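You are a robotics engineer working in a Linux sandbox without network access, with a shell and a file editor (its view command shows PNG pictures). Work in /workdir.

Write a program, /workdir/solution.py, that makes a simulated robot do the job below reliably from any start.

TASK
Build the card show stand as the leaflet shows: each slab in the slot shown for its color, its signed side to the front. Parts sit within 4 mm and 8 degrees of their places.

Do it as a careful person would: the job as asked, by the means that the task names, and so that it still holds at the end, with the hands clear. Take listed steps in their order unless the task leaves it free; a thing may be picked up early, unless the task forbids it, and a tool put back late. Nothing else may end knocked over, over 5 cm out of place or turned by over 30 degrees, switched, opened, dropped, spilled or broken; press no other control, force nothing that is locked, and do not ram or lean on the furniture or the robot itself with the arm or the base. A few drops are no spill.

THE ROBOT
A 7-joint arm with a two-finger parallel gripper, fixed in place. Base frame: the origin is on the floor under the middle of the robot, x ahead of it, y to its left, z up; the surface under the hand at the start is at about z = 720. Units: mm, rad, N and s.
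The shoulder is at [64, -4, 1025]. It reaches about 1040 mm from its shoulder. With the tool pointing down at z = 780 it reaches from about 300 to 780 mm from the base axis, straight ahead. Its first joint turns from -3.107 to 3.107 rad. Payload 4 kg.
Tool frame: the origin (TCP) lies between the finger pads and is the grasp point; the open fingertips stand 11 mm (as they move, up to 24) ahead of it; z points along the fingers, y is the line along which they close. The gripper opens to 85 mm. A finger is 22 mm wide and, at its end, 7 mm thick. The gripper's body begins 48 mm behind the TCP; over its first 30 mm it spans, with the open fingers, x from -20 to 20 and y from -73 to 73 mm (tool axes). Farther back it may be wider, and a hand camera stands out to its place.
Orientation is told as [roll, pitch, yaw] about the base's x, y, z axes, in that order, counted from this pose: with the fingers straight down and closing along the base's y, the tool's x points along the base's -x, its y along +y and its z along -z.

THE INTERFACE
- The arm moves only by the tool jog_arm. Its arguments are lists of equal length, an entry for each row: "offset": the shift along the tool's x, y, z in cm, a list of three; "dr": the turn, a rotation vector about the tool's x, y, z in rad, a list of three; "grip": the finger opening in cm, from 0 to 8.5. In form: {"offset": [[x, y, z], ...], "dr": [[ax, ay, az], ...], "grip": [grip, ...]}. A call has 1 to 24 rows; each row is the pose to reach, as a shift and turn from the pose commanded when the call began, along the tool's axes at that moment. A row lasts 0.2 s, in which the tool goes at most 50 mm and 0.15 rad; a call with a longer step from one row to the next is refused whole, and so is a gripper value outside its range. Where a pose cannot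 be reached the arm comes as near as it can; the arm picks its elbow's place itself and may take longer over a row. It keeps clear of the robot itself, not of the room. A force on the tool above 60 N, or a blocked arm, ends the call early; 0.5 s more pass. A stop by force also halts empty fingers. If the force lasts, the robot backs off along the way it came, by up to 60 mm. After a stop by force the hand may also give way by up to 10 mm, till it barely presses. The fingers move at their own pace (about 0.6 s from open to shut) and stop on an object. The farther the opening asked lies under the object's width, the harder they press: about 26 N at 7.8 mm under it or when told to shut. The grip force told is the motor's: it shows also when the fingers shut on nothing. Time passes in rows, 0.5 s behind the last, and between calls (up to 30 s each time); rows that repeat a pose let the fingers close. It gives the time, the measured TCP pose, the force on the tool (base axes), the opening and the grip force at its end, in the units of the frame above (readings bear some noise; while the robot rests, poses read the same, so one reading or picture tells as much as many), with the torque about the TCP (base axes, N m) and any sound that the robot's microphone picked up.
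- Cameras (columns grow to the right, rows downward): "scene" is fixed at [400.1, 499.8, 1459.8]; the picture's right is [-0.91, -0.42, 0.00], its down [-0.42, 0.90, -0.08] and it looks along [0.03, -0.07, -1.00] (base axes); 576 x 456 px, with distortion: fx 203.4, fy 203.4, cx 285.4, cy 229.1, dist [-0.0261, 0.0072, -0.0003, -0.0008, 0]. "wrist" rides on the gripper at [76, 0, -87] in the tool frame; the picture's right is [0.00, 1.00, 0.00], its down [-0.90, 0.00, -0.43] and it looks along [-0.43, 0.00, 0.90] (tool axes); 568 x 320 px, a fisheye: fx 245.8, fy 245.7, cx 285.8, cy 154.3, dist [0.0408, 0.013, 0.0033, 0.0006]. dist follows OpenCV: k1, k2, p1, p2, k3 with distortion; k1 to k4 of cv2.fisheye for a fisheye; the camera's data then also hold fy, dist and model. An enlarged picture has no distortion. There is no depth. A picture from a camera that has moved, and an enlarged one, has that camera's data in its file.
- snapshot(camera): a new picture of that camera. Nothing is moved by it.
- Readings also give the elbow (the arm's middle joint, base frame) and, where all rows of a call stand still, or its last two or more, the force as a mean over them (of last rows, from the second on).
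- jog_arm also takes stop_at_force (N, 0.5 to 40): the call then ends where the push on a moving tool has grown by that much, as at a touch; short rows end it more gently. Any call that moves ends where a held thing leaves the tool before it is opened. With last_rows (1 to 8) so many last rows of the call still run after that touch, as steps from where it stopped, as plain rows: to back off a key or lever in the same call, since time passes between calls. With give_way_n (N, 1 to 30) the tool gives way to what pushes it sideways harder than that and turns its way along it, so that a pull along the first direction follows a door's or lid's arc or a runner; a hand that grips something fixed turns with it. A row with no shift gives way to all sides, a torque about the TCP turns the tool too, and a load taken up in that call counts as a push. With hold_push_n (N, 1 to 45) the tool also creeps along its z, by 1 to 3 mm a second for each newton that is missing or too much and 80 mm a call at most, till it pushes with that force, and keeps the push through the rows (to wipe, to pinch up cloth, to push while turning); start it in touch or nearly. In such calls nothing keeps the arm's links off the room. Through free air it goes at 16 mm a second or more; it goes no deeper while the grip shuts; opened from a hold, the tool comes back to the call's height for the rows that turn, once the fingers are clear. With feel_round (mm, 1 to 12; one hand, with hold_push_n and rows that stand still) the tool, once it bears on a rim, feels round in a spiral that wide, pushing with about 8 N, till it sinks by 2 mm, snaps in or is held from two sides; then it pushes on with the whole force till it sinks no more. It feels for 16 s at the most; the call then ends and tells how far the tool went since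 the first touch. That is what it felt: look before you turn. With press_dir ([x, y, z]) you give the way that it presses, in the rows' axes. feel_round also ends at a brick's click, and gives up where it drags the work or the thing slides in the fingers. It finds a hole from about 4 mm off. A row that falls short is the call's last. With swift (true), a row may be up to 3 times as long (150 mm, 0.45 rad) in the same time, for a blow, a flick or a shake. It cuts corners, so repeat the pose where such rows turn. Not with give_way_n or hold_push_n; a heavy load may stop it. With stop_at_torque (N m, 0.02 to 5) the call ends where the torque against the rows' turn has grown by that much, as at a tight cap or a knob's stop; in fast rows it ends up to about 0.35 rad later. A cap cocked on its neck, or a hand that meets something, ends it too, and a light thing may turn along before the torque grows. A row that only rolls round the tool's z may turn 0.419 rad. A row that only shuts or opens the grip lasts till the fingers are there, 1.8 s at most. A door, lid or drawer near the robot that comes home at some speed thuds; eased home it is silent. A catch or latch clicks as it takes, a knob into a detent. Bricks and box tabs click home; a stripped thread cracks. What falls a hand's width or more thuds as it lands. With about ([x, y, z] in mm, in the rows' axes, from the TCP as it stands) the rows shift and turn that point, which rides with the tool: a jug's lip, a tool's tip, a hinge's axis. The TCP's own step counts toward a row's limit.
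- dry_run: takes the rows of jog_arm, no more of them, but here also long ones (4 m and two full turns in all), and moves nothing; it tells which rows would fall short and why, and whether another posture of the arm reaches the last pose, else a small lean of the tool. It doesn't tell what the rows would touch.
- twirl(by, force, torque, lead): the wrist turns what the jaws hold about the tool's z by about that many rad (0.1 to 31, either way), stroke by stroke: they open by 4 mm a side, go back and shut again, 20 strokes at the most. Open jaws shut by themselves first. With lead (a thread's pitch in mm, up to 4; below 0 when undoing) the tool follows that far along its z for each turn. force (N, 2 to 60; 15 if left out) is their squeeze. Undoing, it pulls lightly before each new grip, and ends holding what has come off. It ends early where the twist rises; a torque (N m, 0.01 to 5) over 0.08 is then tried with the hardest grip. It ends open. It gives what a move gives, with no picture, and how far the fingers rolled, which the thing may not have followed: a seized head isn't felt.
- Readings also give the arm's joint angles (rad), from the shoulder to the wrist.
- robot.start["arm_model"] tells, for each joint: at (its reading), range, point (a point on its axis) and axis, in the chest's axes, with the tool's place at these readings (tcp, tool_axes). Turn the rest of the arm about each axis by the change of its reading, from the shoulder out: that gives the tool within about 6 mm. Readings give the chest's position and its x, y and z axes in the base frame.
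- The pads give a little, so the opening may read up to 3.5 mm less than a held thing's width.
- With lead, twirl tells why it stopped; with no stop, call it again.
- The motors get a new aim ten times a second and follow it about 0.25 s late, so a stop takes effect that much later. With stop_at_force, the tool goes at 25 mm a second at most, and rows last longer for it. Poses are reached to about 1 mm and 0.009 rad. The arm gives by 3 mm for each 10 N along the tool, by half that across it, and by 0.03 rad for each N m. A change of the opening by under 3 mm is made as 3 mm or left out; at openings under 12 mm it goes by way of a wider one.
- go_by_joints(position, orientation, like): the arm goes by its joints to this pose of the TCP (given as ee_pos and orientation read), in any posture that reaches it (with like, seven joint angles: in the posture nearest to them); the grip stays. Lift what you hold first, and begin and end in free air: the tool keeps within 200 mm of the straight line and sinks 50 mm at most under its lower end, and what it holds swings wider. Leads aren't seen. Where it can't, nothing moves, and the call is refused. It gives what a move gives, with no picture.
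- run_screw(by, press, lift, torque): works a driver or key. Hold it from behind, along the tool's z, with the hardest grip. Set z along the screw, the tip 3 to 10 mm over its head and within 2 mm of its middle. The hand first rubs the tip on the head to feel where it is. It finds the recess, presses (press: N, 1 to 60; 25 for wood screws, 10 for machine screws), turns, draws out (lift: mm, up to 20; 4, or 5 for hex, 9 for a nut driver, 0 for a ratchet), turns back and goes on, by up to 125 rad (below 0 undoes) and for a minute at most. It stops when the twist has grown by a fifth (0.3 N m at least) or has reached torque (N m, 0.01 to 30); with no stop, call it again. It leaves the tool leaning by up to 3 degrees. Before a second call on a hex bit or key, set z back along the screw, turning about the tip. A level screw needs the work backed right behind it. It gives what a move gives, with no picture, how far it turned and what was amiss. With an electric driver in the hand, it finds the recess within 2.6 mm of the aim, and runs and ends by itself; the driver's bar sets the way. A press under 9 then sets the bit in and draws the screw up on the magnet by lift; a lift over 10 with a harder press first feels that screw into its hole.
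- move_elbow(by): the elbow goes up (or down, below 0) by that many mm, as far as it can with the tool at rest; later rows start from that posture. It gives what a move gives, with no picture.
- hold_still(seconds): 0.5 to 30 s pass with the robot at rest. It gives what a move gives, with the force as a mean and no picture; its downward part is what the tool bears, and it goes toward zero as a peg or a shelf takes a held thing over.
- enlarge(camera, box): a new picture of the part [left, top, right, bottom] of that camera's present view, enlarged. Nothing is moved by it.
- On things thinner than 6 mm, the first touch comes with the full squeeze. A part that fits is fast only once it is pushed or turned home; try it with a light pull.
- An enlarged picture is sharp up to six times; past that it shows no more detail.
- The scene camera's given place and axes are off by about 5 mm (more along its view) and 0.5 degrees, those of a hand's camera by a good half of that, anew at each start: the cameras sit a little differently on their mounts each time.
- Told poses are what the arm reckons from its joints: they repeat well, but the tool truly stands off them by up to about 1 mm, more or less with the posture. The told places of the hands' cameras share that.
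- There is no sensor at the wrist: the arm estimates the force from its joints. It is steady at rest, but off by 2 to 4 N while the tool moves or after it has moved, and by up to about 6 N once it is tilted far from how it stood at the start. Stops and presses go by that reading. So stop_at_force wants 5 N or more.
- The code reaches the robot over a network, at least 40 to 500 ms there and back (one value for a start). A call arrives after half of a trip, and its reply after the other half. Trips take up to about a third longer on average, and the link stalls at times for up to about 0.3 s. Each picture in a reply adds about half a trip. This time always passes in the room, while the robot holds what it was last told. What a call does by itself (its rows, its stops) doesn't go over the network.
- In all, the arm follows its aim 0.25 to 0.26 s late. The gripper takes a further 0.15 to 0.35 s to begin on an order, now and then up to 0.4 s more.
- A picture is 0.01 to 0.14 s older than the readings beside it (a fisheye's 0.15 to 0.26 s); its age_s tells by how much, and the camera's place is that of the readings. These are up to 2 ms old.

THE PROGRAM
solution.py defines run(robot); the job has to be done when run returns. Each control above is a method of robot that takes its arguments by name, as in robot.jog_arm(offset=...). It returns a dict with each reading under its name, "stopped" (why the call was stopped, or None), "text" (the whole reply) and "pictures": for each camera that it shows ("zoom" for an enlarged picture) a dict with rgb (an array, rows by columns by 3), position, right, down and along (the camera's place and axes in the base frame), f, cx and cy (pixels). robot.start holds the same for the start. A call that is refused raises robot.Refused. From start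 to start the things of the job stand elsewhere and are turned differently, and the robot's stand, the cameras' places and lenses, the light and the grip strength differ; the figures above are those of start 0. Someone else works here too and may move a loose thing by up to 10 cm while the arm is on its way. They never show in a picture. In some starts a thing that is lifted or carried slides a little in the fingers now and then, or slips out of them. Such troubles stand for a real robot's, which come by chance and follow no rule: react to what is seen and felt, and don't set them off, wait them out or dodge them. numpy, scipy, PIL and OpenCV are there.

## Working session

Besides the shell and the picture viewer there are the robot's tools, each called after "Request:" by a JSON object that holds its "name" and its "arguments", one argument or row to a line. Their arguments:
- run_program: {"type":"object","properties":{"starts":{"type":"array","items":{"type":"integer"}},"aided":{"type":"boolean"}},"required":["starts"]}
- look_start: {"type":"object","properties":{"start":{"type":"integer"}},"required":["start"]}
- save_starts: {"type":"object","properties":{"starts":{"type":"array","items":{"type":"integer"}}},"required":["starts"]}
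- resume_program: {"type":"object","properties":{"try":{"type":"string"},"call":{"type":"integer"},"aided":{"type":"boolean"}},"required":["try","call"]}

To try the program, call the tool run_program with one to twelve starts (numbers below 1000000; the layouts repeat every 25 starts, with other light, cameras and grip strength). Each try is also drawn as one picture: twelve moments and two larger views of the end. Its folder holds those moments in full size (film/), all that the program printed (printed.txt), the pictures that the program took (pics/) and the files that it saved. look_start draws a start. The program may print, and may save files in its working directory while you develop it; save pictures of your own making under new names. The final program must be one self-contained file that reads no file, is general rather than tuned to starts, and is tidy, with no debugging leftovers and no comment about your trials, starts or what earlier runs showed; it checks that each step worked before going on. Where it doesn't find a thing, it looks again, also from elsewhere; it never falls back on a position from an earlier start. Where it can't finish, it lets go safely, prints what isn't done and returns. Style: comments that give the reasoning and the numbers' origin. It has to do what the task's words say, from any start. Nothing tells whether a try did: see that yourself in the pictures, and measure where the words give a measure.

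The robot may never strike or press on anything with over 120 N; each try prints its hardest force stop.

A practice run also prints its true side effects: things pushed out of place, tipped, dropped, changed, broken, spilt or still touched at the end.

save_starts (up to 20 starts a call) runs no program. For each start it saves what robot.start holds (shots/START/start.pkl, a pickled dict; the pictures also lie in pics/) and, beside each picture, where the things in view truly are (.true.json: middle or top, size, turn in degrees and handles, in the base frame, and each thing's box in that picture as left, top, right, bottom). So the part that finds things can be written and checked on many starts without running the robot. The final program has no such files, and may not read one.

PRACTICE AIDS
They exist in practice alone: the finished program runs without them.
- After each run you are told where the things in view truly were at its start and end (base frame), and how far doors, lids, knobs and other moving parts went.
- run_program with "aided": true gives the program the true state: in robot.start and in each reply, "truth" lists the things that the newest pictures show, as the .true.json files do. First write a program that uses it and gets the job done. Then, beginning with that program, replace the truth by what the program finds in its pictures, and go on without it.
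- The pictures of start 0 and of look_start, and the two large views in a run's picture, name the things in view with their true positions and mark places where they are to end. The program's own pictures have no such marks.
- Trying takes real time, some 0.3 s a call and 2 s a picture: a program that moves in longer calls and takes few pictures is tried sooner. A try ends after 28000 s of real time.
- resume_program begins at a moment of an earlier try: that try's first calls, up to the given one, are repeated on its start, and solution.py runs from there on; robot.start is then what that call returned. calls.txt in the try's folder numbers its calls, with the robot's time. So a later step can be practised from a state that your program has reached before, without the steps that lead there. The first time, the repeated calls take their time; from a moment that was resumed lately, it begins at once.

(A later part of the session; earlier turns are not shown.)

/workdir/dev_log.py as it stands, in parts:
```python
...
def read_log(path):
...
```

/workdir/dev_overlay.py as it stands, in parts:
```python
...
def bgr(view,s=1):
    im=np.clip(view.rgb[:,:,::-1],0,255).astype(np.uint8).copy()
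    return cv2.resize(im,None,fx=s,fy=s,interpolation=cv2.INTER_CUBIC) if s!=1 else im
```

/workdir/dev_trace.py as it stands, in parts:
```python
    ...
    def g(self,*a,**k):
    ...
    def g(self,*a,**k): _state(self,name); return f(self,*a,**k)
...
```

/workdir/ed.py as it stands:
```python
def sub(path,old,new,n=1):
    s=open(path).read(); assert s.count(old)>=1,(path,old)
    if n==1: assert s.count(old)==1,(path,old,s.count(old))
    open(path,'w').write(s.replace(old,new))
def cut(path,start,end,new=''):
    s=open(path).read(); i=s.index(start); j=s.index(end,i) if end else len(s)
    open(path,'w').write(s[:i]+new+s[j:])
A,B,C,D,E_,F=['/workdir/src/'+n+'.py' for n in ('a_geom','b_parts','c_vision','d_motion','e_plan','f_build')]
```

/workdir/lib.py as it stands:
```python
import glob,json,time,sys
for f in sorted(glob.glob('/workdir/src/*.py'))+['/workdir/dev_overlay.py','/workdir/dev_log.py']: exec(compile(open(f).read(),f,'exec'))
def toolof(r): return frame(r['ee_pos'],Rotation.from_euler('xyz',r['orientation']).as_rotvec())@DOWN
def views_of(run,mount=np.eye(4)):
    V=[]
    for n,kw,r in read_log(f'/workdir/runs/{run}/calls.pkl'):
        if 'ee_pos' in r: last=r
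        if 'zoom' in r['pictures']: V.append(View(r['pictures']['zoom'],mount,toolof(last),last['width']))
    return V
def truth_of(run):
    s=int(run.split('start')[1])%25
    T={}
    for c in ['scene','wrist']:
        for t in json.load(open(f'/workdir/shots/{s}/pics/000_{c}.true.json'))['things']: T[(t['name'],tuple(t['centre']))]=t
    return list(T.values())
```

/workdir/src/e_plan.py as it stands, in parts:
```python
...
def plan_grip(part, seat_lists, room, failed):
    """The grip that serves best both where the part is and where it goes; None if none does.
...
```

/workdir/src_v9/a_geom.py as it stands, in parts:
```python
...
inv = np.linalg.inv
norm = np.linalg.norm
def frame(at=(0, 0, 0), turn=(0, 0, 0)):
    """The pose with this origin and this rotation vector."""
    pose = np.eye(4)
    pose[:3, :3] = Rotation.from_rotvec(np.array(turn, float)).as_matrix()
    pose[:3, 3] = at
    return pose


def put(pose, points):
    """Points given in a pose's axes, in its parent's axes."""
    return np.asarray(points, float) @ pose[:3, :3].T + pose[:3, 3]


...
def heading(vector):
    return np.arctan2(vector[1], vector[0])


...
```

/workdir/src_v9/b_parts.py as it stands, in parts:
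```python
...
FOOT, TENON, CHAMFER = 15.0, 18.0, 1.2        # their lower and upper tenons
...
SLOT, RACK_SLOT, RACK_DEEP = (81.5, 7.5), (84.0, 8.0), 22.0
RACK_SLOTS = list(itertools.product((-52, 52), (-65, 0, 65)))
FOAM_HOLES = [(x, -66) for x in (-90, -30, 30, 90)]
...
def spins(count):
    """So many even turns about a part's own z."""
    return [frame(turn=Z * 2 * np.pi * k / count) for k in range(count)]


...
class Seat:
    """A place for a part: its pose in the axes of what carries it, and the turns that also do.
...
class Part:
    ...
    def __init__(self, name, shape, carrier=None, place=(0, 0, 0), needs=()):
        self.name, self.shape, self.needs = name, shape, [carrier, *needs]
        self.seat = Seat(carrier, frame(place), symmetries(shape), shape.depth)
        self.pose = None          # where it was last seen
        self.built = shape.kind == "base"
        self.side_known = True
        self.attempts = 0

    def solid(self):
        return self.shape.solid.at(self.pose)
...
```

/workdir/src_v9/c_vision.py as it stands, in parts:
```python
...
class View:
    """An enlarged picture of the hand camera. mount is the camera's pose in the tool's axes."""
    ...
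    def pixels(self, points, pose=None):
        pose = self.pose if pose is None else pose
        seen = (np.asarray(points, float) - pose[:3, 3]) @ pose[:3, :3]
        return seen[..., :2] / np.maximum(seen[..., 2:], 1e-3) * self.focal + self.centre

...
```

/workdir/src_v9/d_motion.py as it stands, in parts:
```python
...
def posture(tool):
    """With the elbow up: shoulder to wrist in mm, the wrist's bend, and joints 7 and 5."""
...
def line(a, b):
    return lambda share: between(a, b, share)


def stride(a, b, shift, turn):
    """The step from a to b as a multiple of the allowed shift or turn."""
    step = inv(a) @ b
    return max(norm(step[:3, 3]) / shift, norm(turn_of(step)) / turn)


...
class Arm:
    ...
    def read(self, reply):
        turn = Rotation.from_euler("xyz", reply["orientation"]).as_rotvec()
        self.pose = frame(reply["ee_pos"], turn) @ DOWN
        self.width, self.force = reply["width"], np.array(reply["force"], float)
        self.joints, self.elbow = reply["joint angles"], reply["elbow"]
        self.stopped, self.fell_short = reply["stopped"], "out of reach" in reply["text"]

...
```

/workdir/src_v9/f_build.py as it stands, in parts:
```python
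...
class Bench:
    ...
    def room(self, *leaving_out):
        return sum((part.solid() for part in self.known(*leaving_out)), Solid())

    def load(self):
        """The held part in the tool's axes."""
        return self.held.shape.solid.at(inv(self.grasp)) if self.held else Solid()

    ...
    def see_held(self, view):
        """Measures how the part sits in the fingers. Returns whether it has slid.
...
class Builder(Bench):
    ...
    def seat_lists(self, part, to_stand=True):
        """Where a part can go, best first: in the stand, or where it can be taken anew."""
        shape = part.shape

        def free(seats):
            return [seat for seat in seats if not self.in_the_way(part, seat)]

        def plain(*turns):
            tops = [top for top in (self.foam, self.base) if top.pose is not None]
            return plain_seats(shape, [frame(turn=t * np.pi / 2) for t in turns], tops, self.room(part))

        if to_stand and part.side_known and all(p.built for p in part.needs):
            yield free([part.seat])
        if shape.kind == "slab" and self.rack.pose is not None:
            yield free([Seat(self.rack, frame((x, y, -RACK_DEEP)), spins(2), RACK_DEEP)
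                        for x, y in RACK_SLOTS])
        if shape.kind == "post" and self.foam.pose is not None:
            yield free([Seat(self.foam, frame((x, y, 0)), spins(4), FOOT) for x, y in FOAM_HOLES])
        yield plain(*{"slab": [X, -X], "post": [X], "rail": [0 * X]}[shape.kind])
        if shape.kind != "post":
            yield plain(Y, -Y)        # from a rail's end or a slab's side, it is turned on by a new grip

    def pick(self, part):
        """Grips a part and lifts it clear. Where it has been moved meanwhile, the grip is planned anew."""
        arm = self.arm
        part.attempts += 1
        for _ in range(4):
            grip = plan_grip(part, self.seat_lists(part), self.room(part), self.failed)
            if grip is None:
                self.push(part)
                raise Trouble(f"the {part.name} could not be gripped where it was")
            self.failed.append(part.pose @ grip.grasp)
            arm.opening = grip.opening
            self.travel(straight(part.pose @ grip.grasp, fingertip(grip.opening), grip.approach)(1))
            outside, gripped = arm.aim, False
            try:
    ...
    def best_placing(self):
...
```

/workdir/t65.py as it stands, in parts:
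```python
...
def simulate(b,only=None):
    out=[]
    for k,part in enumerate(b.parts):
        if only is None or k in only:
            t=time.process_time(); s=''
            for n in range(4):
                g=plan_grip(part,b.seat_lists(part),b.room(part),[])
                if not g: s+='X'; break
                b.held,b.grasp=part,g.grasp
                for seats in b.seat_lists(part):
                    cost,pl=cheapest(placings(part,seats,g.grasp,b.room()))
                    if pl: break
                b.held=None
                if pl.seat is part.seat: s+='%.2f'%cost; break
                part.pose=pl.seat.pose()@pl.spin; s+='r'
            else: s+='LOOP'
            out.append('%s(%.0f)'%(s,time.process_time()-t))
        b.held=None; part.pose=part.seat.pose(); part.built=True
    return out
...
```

```bash
cd /workdir && python3 - <<'E'
exec(open('ed.py').read())
sub(F,'''        def plain(*turns):
''','''        def holes(tray, places, z, turns, depth):
            seats = [Seat(tray, frame((x, y, z)), [turn], depth) for x, y in places for turn in turns]
            for seat in seats:
                # Near the robot there are more ways to take it. Standing as it did before, it gains nothing.
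                pose = seat.pose() @ seat.turns[0]
                seat.cost = norm(pose[:2, 3]) / 500 + sum(stride(pose, old, 20, 0.3) < 1 for old in part.past)
            return free(seats)

        def plain(*turns):
''')
sub(F,'''            yield free([Seat(self.rack, frame((x, y, -RACK_DEEP)), spins(2), RACK_DEEP)
                        for x, y in RACK_SLOTS])
''','''            yield holes(self.rack, RACK_SLOTS, -RACK_DEEP, spins(2), RACK_DEEP)
''')
sub(F,'''            yield free([Seat(self.foam, frame((x, y, 0)), spins(4), FOOT) for x, y in FOAM_HOLES])
''','''            yield holes(self.foam, FOAM_HOLES, 0, spins(4), FOOT)
''')
sub(F,'''        part.attempts += 1
''','''        part.attempts += 1
        part.past += [part.pose @ turn for turn in part.seat.turns]
''')
sub(B,'''        self.attempts = 0
''','''        self.attempts = 0
        self.past = []            # the poses from which it has been taken
''')
E
sed -i 's/                g=plan_grip(part,b.seat_lists(part),b.room(part),\[\])/                part.past+=[part.pose@t_ for t_ in part.seat.turns]; g=plan_grip(part,b.seat_lists(part),b.room(part),[])/' t65.py
cat > t67.py <<'E'
exec(open('t65.py').read().split("if __name__=='__main__':\n    for s")[0])
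import glob,re
for run in sys.argv[1:]:
  fs=sorted(glob.glob(f'runs/{run}/state_*_pick.pkl'),key=lambda f:int(re.findall(r'state_(\d+)',f)[0]))
  for f in fs:
    b,st=load(f); nxt=[p for p in b.parts if not p.built][0]
    if nxt.name=='red slab': break
  print(f,simulate(b,[10,11]) if 0 else '')
  for part in b.parts[10:]:
    for n in range(4):
        t=time.process_time()
        part.past+=[part.pose@t_ for t_ in part.seat.turns]; g=plan_grip(part,b.seat_lists(part),b.room(part),[])
        b.held,b.grasp=part,g.grasp; pl=b.best_placing(); b.held=None
        part.pose=pl.seat.pose()@pl.spin
        print(part.name,pl.seat.carrier.name,part.pose[:3,3],np.degrees(heading(part.pose[:3,0])),g.grasp[:3,2],pl.roll,np.array(posture(pl.pose(0)@g.grasp)),'cpu %.0f'%(time.process_time()-t),flush=True)
        if pl.seat is part.seat: part.built=True; break
E
(python3 t67.py 042_start217 & python3 t67.py 042_start242; wait)
```

```text
runs/042_start242/state_425_pick.pkl 
red slab rack [665.52 126.11 726.32] 136.6752791810652 [ 0.3   0.   -0.96] 0 [693.74   1.59  -0.83  -0.23] cpu 8
runs/042_start217/state_437_pick.pkl 
red slab rack [665.94 126.81 727.04] 136.7871806448241 [ 0.3   0.   -0.96] 0 [692.84   1.58  -0.82  -0.22] cpu 8
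red slab base [594.52 424.55 728.75] -174.2929533603098 [-0.1  0.  -1. ] 0.11 [699.4    1.41   2.47   0.15] cpu 8
red slab base [595.24 425.3  730.02] -174.50942657591358 [-0.2   0.   -0.98] 0.11 [674.4    1.23  -0.74   0.22] cpu 9
yellow slab base [506.96 415.8  728.66] -174.2929533603098 [-0.2   0.   -0.98] 0.11 [609.85   1.06   2.25   0.25] cpu 5
yellow slab base [507.64 416.88 729.93] -174.50942657591358 [-0.2   0.   -0.98] 0.11 [610.67   1.06   2.25   0.25] cpu 5
```

```bash
cd /workdir && python3 montage.py m.png 3 runs/042_start220/ov_465_see_joint.jpg runs/042_start220/ov_474_see_joint.jpg runs/042_start220/ov_630_see_joint.jpg; cat evheld.py | head -50; cat mkheld.py | head -40; sed -n '/^def fit(/,/^def climb/p' src/c_vision.py | head -80
```

```text
exec(open('/workdir/t27.py').read().split("if __name__")[0])
import multiprocessing as mp
D=pickle.load(open('held2.pkl','rb'))
def one(i):
    d=D[i]; b,st=load(d['path']); b.arm.width=d['width']; b.last_hold=d['last']
    view=View(d['pic'],st['mount'],d['tool'],d['width'],st['gain']); g0=b.grasp
    try: b.see_held(view)
    except Trouble: return None
    sh=b.held.shape
    return dict(run=d['run'],n=d['n'],kind=sh.kind,count=d['count'],stops=d['stops'],truth=d['truth'],width=d['width'],
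                c0=put(inv(g0),sh.middle),c=put(inv(b.grasp),sh.middle),t0=put(inv(g0),sh.tip),t=put(inv(b.grasp),sh.tip),turn=turn_of(inv(b.grasp)@g0)[1])
if __name__=='__main__':
    if len(sys.argv)>2: exec(open(sys.argv[2]).read())
    with mp.Pool(2) as p: R=p.map(one,range(len(D)),chunksize=10)
    pickle.dump(R,open(sys.argv[1],'wb'))
exec(open('/workdir/t27.py').read().split("if __name__")[0])
import os
D=[]
for run in sorted(glob.glob('runs/02[67]_*')+glob.glob('runs/03[35]_*')):
    L=read_log(run+'/calls.pkl'); 
    ns=sorted(int(f.split('_')[-3]) for f in glob.glob(run+'/state_*_see_joint.pkl'))
    picks=sorted(int(f.split('_')[-2]) for f in glob.glob(run+'/state_*_pick.pkl'))
    prev=None
    def tool_before(k):
        while 'ee_pos' not in L[k][2]: k-=1
        return toolof(L[k][2]),L[k][2]
    def centre(k,part,grasp):
        tool,rep=tool_before(k); T=L[k][2].get('truth')
        if not T: return None
        T=T['things'] if isinstance(T,dict) else T
        want=put(inv(grasp),part.shape.middle)
        c=[put(inv(tool),np.array(t['centre'],float)) for t in T if part.shape.kind in t['name']]
        if not c: return None
        c=min(c,key=lambda c:norm(c-want))
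        return c if norm(c-want)<40 else None
    for n in ns:
        path='%s/state_%03d_see_joint.pkl'%(run,n); b,st=load(path)
        if n+1>=len(L) or L[n+1][0]!='enlarge': continue
        tool,rep=tool_before(n); pick=max(p for p in picks if p<n)
        first=prev is None or prev[0]!=pick
        if first:
            k=n
            while not (L[k][0]=='jog_arm' and L[k][1]['grip'][-1]==0 and L[k-1][2].get('width',0)>L[k][2]['width']+2) and k>pick: k-=1
            last=tool_before(k)[0]; count=0
        else: last=prev[1]; count+=1
        prev=(pick,tool)
        cs=[c for c in (centre(k,b.held,b.grasp) for k in (n,)) if c is not None]
        nxt=[m for m in ns if m>n]
        # outcome: was the next force-guarded insertion stopped?
        end=nxt[0] if nxt else n+12
        stops=sum(1 for k in range(n+1,min(end,n+9,len(L))) if L[k][2].get('stopped'))
        if count>4: continue
        pic=L[n+1][2]['pictures']['zoom']
        D.append(dict(run=run[5:],n=n+1,path=path,tool=tool,width=rep['width'],last=last,count=count,truth=cs[0] if cs else None,stops=stops,pic=pic))
    print(run,len(D),flush=True)
def fit(views, shape, pose, prior, others=Solid(), pivot=None, reach=2.5):
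    """Refines a pose that is right to within `reach` mm.

    prior: how far it may be out (shifts and turns in the pivot's axes; 0 is fixed).
    Returns the pose and its mark: the share of its edges that the pictures confirm. Shadow
    and glare cost a right pose about a quarter, and chance gives a wrong one about a third,
    so the limits that are set on marks lie between 0.45 and 0.75.
    """
    pivot = level(pose, shape.middle) if pivot is None else pivot
    prior, values = np.array(prior, float), np.zeros(6)

    def moved(step):
        return scatter(pose, pivot, step[None])[0]

    for limit in (reach, min(reach, 1.5), min(reach, 1.0)):
        seen = [Sighting(view, shape, moved(values), others, limit) for view in views]
        if sum((s.weights() > 0).sum() for s in seen) < 8:
            return pose, 0.0
        values = solve(lambda step: np.concatenate([s.misses(moved(step)) for s in seen]),
                       seen, prior, values, limit)
    good, total = np.sum([s.agreement(moved(values)) for s in seen], axis=0)
    if total < 6 and shape.kind == "slab":
        # With its cap hidden, the card's fainter edges have to tell.
        good, total = np.sum([s.agreement(moved(values), True) for s in seen], axis=0)
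    return moved(values), good / max(total, 6)


def resting(shift, turn, sag=0.5):
    """A prior for a part that rests on something: it may slide, and turn about the vertical."""
    return np.array([shift, shift, sag, 0.004 * sag, 0.004 * sag, turn])


# ----------------------------------------------------------------------------
# Finding parts
# ----------------------------------------------------------------------------
def socket(shape, pose):
    """What hides the foot of a post or slab that stands as in the kit."""
    if shape.kind == "post" and upright(pose):
        return Solid([box(15, 15, (-20, -0.3))]).at(pose)
    if shape.kind == "slab" and upright(pose):
        return Solid([box(45, 8, (-2, RACK_DEEP))]).at(pose)
    return Solid()


def candidates(view, shape, others, around, count):
    """Searches a picture for a part that stands as in the kit, at any place and heading."""
    large = shape.kind in ("base", "tray")
    rows, columns = np.nonzero((view.filled(shape.colour, 50) if large else view.colour(shape.colour)) > 0.5)
    standing = frame(Z * shape.stands)
    anchor = put(standing, shape.point[~shape.faint].mean(0))
    spots = view.at_height(np.c_[columns, rows], anchor[2])
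    far = norm(spots[:, :2], axis=1)
    spots = spots[(far > 280) & (far < 950)]             # the table within reach
    if around is not None:
        spots = spots[norm(spots[:, :2] - around[:2], axis=1) < 130]
    if len(spots) < 5:
        return []
    extent = (shape.high - shape.low)[:2]
    cell = 9.0 if large else 5.0 if shape.kind == "rail" else 3.5
    while True:
        cells = np.unique(np.rint(spots[:, :2] / cell), axis=0) * cell
        if len(cells) <= 2500:
            break
        cell *= 1.2
    turn = min(0.2, 2.6 * cell / extent.max())
    headings = np.arange(0, np.pi / 2 if shape.kind == "post" else np.pi, turn)
    poses = np.array([[turned(standing, Z * a, anchor) for a in headings]] * len(cells))
    poses[..., :2, 3] += (cells - anchor[:2])[:, None]
    poses = poses.reshape(-1, 4, 4)
    buried = (shape.kind == "post") & (shape.point[:, 2] < 0.5)
    chosen = np.flatnonzero(~shape.faint & ~shape.rim & ~buried)
    score = contrast(view, shape, poses, 0.8 * cell, chosen[::1 + len(chosen) // 48], 1.0)
    found, places = [], poses[:, :3, :3] @ shape.middle + poses[:, :3, 3]
    for _ in range(2 * count):
        best = score.argmax()
        if score[best] < 0.1:
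            break
        flips = (0, np.pi) if shape.kind == "base" else (0,)
        found.append(max((climb(view, shape, turned(poses[best], Z * a, places[best]),
                                resting(1.5 * cell, 1.5 * turn, 0), others, by_colour=1.0)
```

View /workdir/m.png

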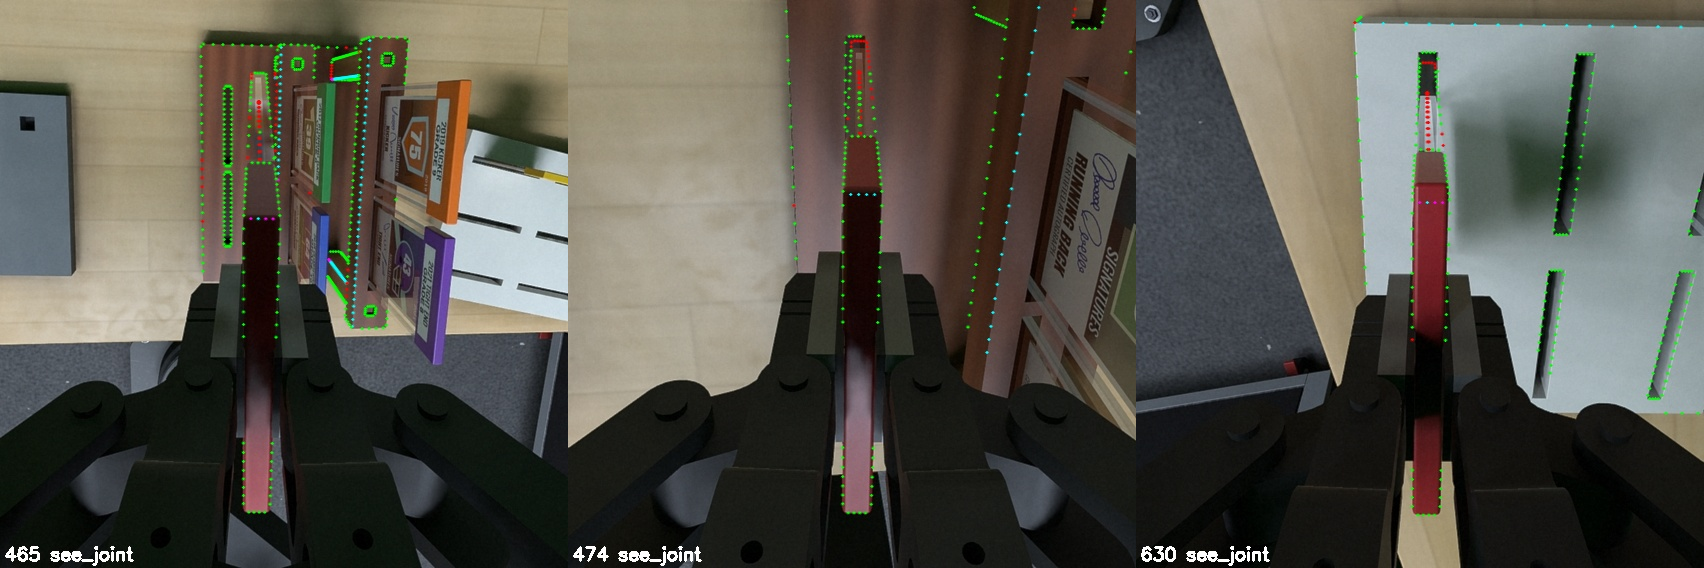

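```bash
cd /workdir; sed -n '/^class Sighting/,/^def fit(/p' src/c_vision.py
```

```text
class Sighting:
    """The picture's edges near the model's, found to a fraction of a pixel."""

    def __init__(self, view, shape, pose, others, reach):
        self.view = view
        chosen, self.point, across, self.border = visible(view, shape, pose, others)
        self.rim, self.faint, self.clear = shape.rim[chosen], shape.faint[chosen], shape.clear[chosen]
        # The samples of one edge share its errors: together they count as two or three.
        number = shape.edge_number[chosen]
        count = np.bincount(number)[number]
        self.share = 3 / (count + 4)
        there = put(pose, self.point)
        at = view.pixels(there)
        along = unit(view.pixels(put(pose, self.point + shape.tangent[chosen])) - at)
        self.normal = along[:, ::-1] * [1, -1]
        outward = view.pixels(put(pose, self.point + across)) - at
        self.normal *= np.where((outward * self.normal).sum(1, keepdims=True) < 0, -1, 1)
        self.grain = view.grain(there)
        self.found, self.strength = at, np.zeros(len(at))
        if not len(at):
            return
        limit = np.maximum(reach / self.grain, 1.5)[:, None]
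        span = max(np.ceil(limit.max()) + 2, 8)
        offsets = np.arange(-span, span + 0.1, 0.5)
        line = at[:, None] + self.normal[:, None] * offsets[:, None]
        strip = np.stack([line + along[:, None] * k for k in (-1.5, 0, 1.5)])
        profile = np.stack([map_coordinates(view.tones[..., c], [strip[..., 1], strip[..., 0]],
                                            order=1, mode="nearest").mean(0) for c in range(3)], -1)
        # Log tones pull an edge toward its dark side, so it is located on plain ones.
        plain = np.stack([map_coordinates(view.rgb[..., c], [strip[..., 1], strip[..., 0]],
                                          order=1, mode="nearest").mean(0) for c in range(3)], -1)
        slope = 2 * gaussian_filter1d(profile, 1.4, axis=1, order=1)
        steep = norm(gaussian_filter1d(plain, 1.6, axis=1, order=1), axis=-1)
        strength = np.where(self.rim[:, None], -slope[..., 0], norm(slope, axis=-1))
        peak = (steep >= np.roll(steep, 1, 1)) & (steep > np.roll(steep, -1, 1))
        merit = np.clip(strength, 0, 0.15) * peak * np.clip(1 - 0.7 * (offsets / limit) ** 2, 0, 1)
        merit[np.abs(offsets) > limit] = 0
        rows, top = np.arange(len(at)), np.clip(merit.argmax(1), 1, len(offsets) - 2)
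        left, middle, right = (steep[rows, top + k] for k in (-1, 0, 1))
        fraction = np.clip(0.5 * (left - right) / (left - 2 * middle + right - 1e-9), -1, 1)
        self.found = at + self.normal * (offsets[top] + 0.5 * fraction)[:, None]
        # The picture's grain, as the slope in the calmer stretches of the same line.
        calm = np.percentile(norm(slope, axis=-1), 25, axis=1)
        self.strength = np.where(merit[rows, top] > 0, strength[rows, top] - 1.5 * calm, 0)

    def misses(self, pose, camera=None):
        """From each model edge to the edge found, in mm."""
        at = self.view.pixels(put(pose, self.point), camera)
        return ((self.found - at) * self.normal).sum(1) * self.grain

    def weights(self):
        """One over each miss's scatter. Noise gives slopes of 0.01 a pixel, edges 0.03 to 0.3."""
        scatter_mm = np.hypot(0.3 * self.grain, 0.12) * np.where(self.border, 1, 2.5)
        return np.clip((self.strength - 0.008) / 0.035, 0, 1) / scatter_mm

    def agreement(self, pose, faint_too=False):
        """How much of the model's outline the picture confirms, and of how much."""
        firm = (self.border & ~(self.clear if faint_too else self.faint)) * np.sqrt(self.share)
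        near = np.abs(self.misses(pose)) < np.maximum(0.6, 0.9 * self.grain)
        return firm @ (near & (self.strength > 0.018)), firm.sum()


def solve(misses, seen, prior, start, tolerance):
    """Robust least squares with a Gaussian prior of these widths round zero.

    misses gives the misses of the sightings `seen`; those well over the tolerance (mm)
    are taken for other edges and count less and less.
    """
    weights = np.concatenate([s.weights() for s in seen])
    share = np.concatenate([s.share for s in seen])
    grain = np.concatenate([s.grain for s in seen])
    values, free = start.copy(), np.flatnonzero(prior > 0)
    for ease in (1.0, 0.7, 0.5, 0.4):
        now = misses(values)
        slopes = np.zeros((len(now), len(free)))
        for column, k in enumerate(free):
            nudged = values.copy()
            nudged[k] += prior[k] * 1e-3
            slopes[:, column] = (misses(nudged) - now) / 1e-3
        trust = share * weights ** 2 / (1 + (now / np.maximum(tolerance * ease, grain)) ** 2) ** 2
        normal = slopes.T @ (slopes * trust[:, None]) + np.eye(len(free))
        pull = slopes.T @ (now * trust) + values[free] / prior[free]
        values[free] -= np.linalg.solve(normal, pull) * prior[free]
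    return values


def fit(views, shape, pose, prior, others=Solid(), pivot=None, reach=2.5):
```

```bash
cd /workdir && cat > t68.py <<'E'
exec(open('/workdir/t27.py').read().split("if __name__")[0])
np.set_printoptions(precision=2,suppress=True)
run='runs/042_start220'; L=read_log(run+'/calls.pkl'); ims=[]
for n in (465,468,474,481,488,495,516,537,613,624,630,693,706,755,789,795):
    b,st=load('%s/state_%03d_see_joint.pkl'%(run,n-1))
    k=n
    while 'ee_pos' not in L[k][2]: k-=1
    tool=toolof(L[k][2]); view=View(L[n][2]['pictures']['zoom'],st['mount'],tool,L[k][2]['width'],st['gain'])
    b.arm.width=L[k][2]['width']; b.last_hold=tool; b.see_held(view)
    pose=tool@inv(b.grasp); s=np.sign(b.grasp[0,0])
    c=view.pixels(put(pose,[[40*s,0,0],[40*s,0,108],[40*s,0,136],[-40*s,0,136]]))
    im=bgr(view); x=int(c[1,0]); im=np.clip(255*(im/255.)**0.6,0,255).astype(np.uint8)
    for p in c: cv2.line(im,(int(p[0])+20,int(round(p[1]))),(int(p[0])+30,int(round(p[1]))),(0,255,0),1)
    im=im[:,x-30:x+30].copy(); im=cv2.resize(im,None,fx=2,fy=2); cv2.putText(im,str(n),(2,620),0,.7,(0,255,255),2); ims.append(im)
cv2.imwrite('m.png',np.hstack(ims))
E
python3 t68.py
```

```text
(no output)
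```

View /workdir/m.png

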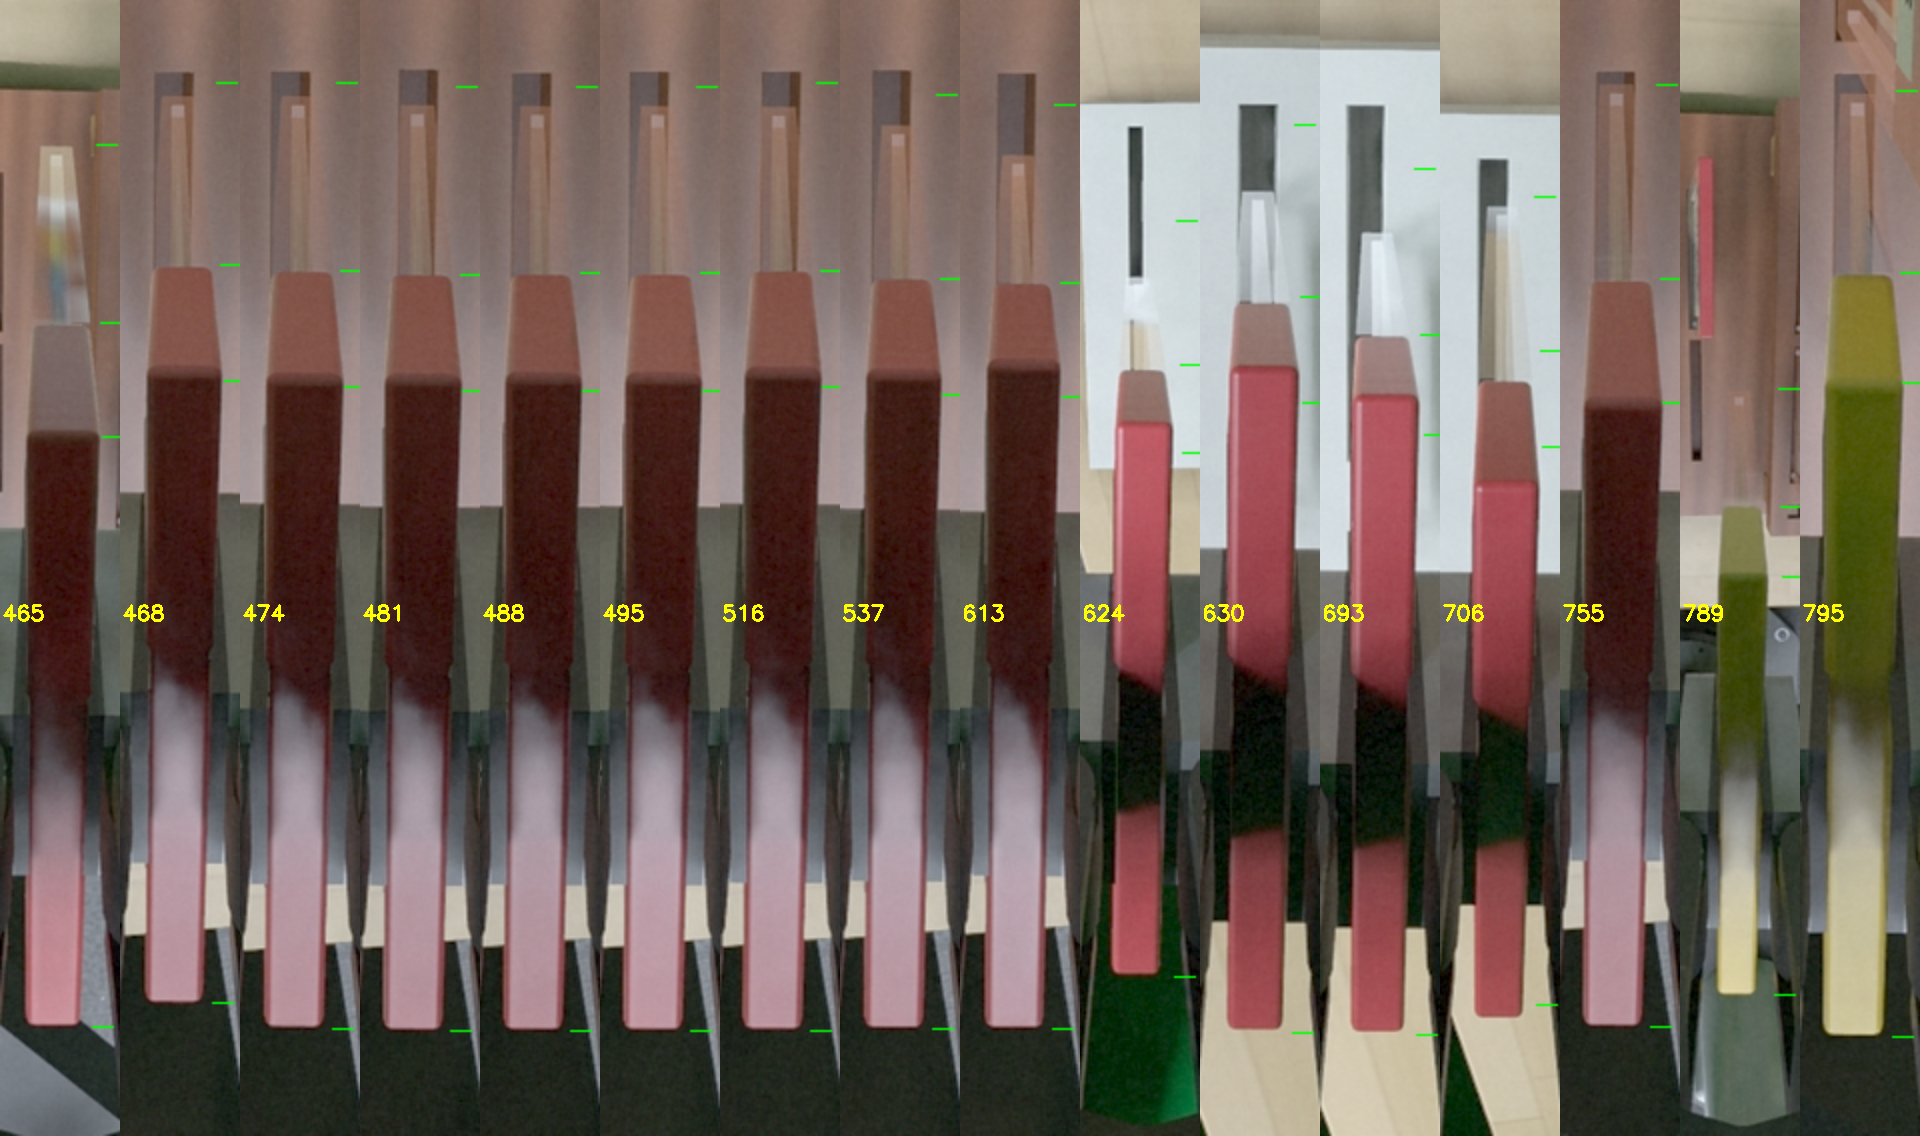

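```bash
cd /workdir && sed -n '/^class View/,/^class Sighting/p' src/c_vision.py
```

```text
class View:
    """An enlarged picture of the hand camera. mount is the camera's pose in the tool's axes."""

    def __init__(self, picture, mount, tool, width, gain=None):
        self.rgb = picture["rgb"].astype(np.float32)
        self.size = np.array(self.rgb.shape[1::-1])
        self.focal, self.centre = picture["f"], np.array([picture["cx"], picture["cy"]], float)
        self.pose, self.tool = tool @ mount, tool
        # Of the hand, only the palm and the fingers can be in the way.
        self.fingers = hand(width).near((-20, -99, -95), (20, 99, 99)).at(tool)
        self.gain = np.ones(3) if gain is None else gain
        self._tones, self._colours = None, {}

    @property
    def eye(self):
        return self.pose[:3, 3]

    def pixels(self, points, pose=None):
        pose = self.pose if pose is None else pose
        seen = (np.asarray(points, float) - pose[:3, 3]) @ pose[:3, :3]
        return seen[..., :2] / np.maximum(seen[..., 2:], 1e-3) * self.focal + self.centre

    def rays(self, pixels):
        flat = (np.asarray(pixels, float) - self.centre) / self.focal
        return unit(np.c_[flat, np.ones(len(flat))] @ self.pose[:3, :3].T)

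    def ranges(self, solid):
        """For each pixel, how far away this solid is; worked out on every fourth pixel."""
        columns, rows = np.meshgrid(*(np.arange(1.5, size, 4) for size in self.size))
        far = solid.depth(self.eye, self.eye + self.rays(np.c_[columns.ravel(), rows.ravel()]))
        return far.reshape(rows.shape).repeat(4, 0).repeat(4, 1)

    def at_height(self, pixels, z):
        """Where the rays through these pixels meet a level plane; nan if they do not."""
        rays = self.rays(pixels)
        far = (z - self.eye[2]) / np.where(rays[:, 2] < -1e-3, rays[:, 2], np.nan)
        return self.eye + rays * far[:, None]

    def shows(self, pixels, margin=2):
        return np.all((pixels > margin) & (pixels < self.size - 1 - margin), axis=-1)

    def grain(self, point):
        """The size of a pixel at that point, in mm."""
        return (point - self.eye) @ self.pose[:3, 2] / self.focal

    def lookup(self, layer, pixels):
        column = np.clip(np.rint(pixels[..., 0]), 0, self.size[0] - 1).astype(int)
        row = np.clip(np.rint(pixels[..., 1]), 0, self.size[1] - 1).astype(int)
        return layer[row, column]

    @property
    def tones(self):
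        """Log brightness and two log colour ratios: edges then look alike in any light.

        Colour counts more, as shadows change mostly the brightness.
        """
        if self._tones is None:
            r, g, b = np.log(cv2.GaussianBlur(self.rgb, (0, 0), 0.6) + 14).transpose(2, 0, 1)
            self._tones = np.dstack([(r + g + b) / 3, 1.6 * (r - g), (r + g) / 2 - b])
        return self._tones

    def colour(self, name):
        """How much each pixel looks like this colour, from 0 to 1."""
        if name not in self._colours:
            rgb = cv2.GaussianBlur(self.rgb, (0, 0), 0.7) * self.gain.astype(np.float32)
            hue, saturation, value = cv2.split(cv2.cvtColor(rgb / 255, cv2.COLOR_RGB2HSV))
            if name == "pale":
                self._colours[name] = np.clip((0.27 - saturation) / 0.08, 0, 1)
                return self._colours[name]
            middle, spread = HUES[name]
            off = np.abs((hue - middle + 180) % 360 - 180) / spread
            # The table's wood has a saturation of 0.4, and hues near it need more to count.
            least = {"orange": 0.52, "yellow": 0.52, "oak": 0.42, "walnut": 0.15}.get(name, 0.17)
            self._colours[name] = (np.clip((1.25 - off) / 0.5, 0, 1)
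                                   * np.clip((saturation - least) / 0.12, 0, 1)
                                   * np.clip((value - 0.06) / 0.06, 0, 1))
        return self._colours[name]

    def filled(self, name, gap):
        """The same, with gaps of so many mm closed: slots, labels, shadows, things on top."""
        size = int(gap * self.focal / (self.eye[2] - TABLE)) | 1
        return cv2.morphologyEx(cv2.medianBlur(self.colour(name), 5), cv2.MORPH_CLOSE, np.ones((size, size)))

    def balance(self):
        """Channel gains that undo the colour cast, taken from the table's wood."""
        hue, saturation, value = cv2.split(cv2.cvtColor(self.rgb / 255, cv2.COLOR_RGB2HSV))
        wood = ((hue > 25) & (hue < 58) & (saturation > 0.2) & (saturation < 0.6)
                & (value > 0.3) & (value < 0.97))
        if wood.sum() < 500:
            return np.ones(3)
        gain = TABLE_RGB / np.median(self.rgb[wood], axis=0)
        return gain / gain.mean()


# ----------------------------------------------------------------------------
# Laying a model over a picture
# ----------------------------------------------------------------------------
def outline(shape, eyes, chosen=slice(None)):
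    """The edges as seen from each eye (given in the part's axes).

    Returns their points, the direction from the part (or from a hole's rim) outward
    across the line of sight, whether they face the eye, and whether they stand against
    what is behind the part rather than between two of its faces.
    """
    point, tangent = shape.point[chosen], shape.tangent[chosen]
    first, second, rim = shape.first[chosen], shape.second[chosen], shape.rim[chosen]
    sight = unit(eyes[:, None] - point)
    a, b = dot(sight, first), dot(sight, second)
    facing = np.where(rim, a > 0.25, (a > 0.02) | (b > 0.02))
    border = rim | (a <= 0.02) | (b <= 0.02)
    corner = np.where(rim[:, None], second, first + second)
    across = unit(np.cross(tangent, sight))
    across *= np.where(dot(across, corner) < 0, -1, 1)[..., None]
    # A rounded edge shows where the line of sight grazes it.
    graze = np.where(border[..., None], across, unit(corner))
    return point + shape.radius[chosen, None] * (graze - corner), across, facing, border


def contrast(view, shape, poses, step, chosen, by_colour=0.0, ranges=None, alike=None):
    """For many poses at once: how strongly the picture changes across the chosen edges.

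    The two sides are probed `step` mm off, so a pose that far out still scores. by_colour
    (0 to 1) is how much it counts that the part's own colour ends there. ranges: how far
    away the things are that may hide it. alike: the pixels of known things of its colour.
    """
    rim, firm, scores = shape.rim[chosen], ~shape.faint[chosen], []
    for batch in np.array_split(poses, 1 + len(poses) * len(chosen) // 200000):
        turns, places = batch[:, :3, :3], batch[:, :3, 3]
        eyes = np.einsum("kji,kj->ki", turns, view.eye - places)
        point, across, facing, border = outline(shape, eyes, chosen)
        point = point @ turns.transpose(0, 2, 1) + places[:, None]
        across = across @ turns.transpose(0, 2, 1)
        reach = np.maximum(step, 1.2 * view.grain(point))[..., None]
        inner = view.pixels(point - across * np.minimum(reach, 3.0 if shape.kind == "slab" else 99))
        outer = view.pixels(point + across * reach)
        change = view.lookup(view.tones, inner) - view.lookup(view.tones, outer)
        change = np.where(rim, change[..., 0], np.sqrt(dot(change, change)))
        value = np.clip(change, 0, None) / (np.abs(change) + 0.25)
        if by_colour:
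            inside, outside = (view.lookup(view.colour(shape.colour), at) for at in (inner, outer))
            ending = np.where(rim, inside * np.clip(change / 0.5, 0, 1), inside - outside)
            weight = by_colour * firm
            if alike is not None:
                # In front of such a thing the colour can't end, and its own outline proves nothing.
                inside, outside = view.lookup(alike, inner), view.lookup(alike, outer)
                weight = weight * (rim | ~outside)
                ending, value = (v * (outside | ~inside) for v in (ending, value))
            value += weight * (ending - value)
        value *= view.shows(outer)
        if ranges is not None:
            value *= view.lookup(ranges, inner) > norm(point - view.eye, axis=-1) - 10
        counted = facing & border
        scores.append((value * counted).sum(1) / (counted.sum(1) + 1e-6))
    return np.concatenate(scores)


def scatter(pose, pivot, steps):
    """The pose moved by each row of steps: a shift and a turn in the pivot's axes.

    The pivot is a pose in the part's axes.
    """
    moves = np.tile(np.eye(4), (len(steps), 1, 1))
    moves[:, :3, :3] = Rotation.from_rotvec(steps[:, 3:]).as_matrix()
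    moves[:, :3, 3] = steps[:, :3]
    return pose @ pivot @ moves @ inv(pivot)


def level(pose, point):
    """A pivot at this point of a part that has the room's axes."""
    return inv(pose) @ frame(put(pose, point))


def visible(view, shape, pose, others):
    """The edge samples that nothing hides: their numbers, points, outward directions, kinds."""
    eye = put(inv(pose), view.eye)
    point, across, facing, border = (a[0] for a in outline(shape, eye[None]))
    chosen = np.flatnonzero(facing & view.shows(view.pixels(put(pose, point)), 4))
    there = put(pose, point[chosen])
    lifted = point[chosen] + 0.5 * unit(eye - point[chosen])
    hidden = (shape.body.hides(eye, lifted) | view.fingers.hides(view.eye, there, 0.8)
              | others.hides(view.eye, put(pose, lifted), 0.2))
    chosen = chosen[~hidden]
    return chosen, point[chosen], across[chosen], border[chosen]


def climb(view, shape, pose, spread, others=Solid(), pivot=None, by_colour=0.0):
    """The best-scoring pose within the spread (shifts and turns in the pivot's axes)."""
    chosen = visible(view, shape, pose, others)[0]
    chosen = chosen[~shape.faint[chosen]]
    if len(chosen) < 8:
        return pose, 0.0
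    chosen = chosen[::1 + len(chosen) // 110]
    pivot = level(pose, shape.point[chosen].mean(0)) if pivot is None else pivot
    spread = np.array(spread, float)
    lever = np.median(norm(shape.point[chosen] - pivot[:3, 3], axis=1))
    size = max(spread[:3].max(), spread[3:].max() * lever)
    dice = np.random.default_rng(0)
    steps = dice.uniform(-1, 1, (1500, 6)) * spread
    steps[0] = 0
    for shrink in (0.22, 0.11, 0.055, 0.03):
        score = contrast(view, shape, scatter(pose, pivot, steps), max(0.4, size * shrink),
                         chosen, by_colour)
        # Among equals, the pose nearest to the expected one wins.
        score -= 0.02 * ((steps / (spread + 1e-9)) ** 2).max(1)
        best = steps[np.argsort(-score)[:12]]
        steps = np.repeat(best, 40, axis=0) + dice.normal(0, 0.7, (480, 6)) * spread * shrink
        steps[::40] = best
    return scatter(pose, pivot, best[:1])[0], score.max()


class Sighting:
```

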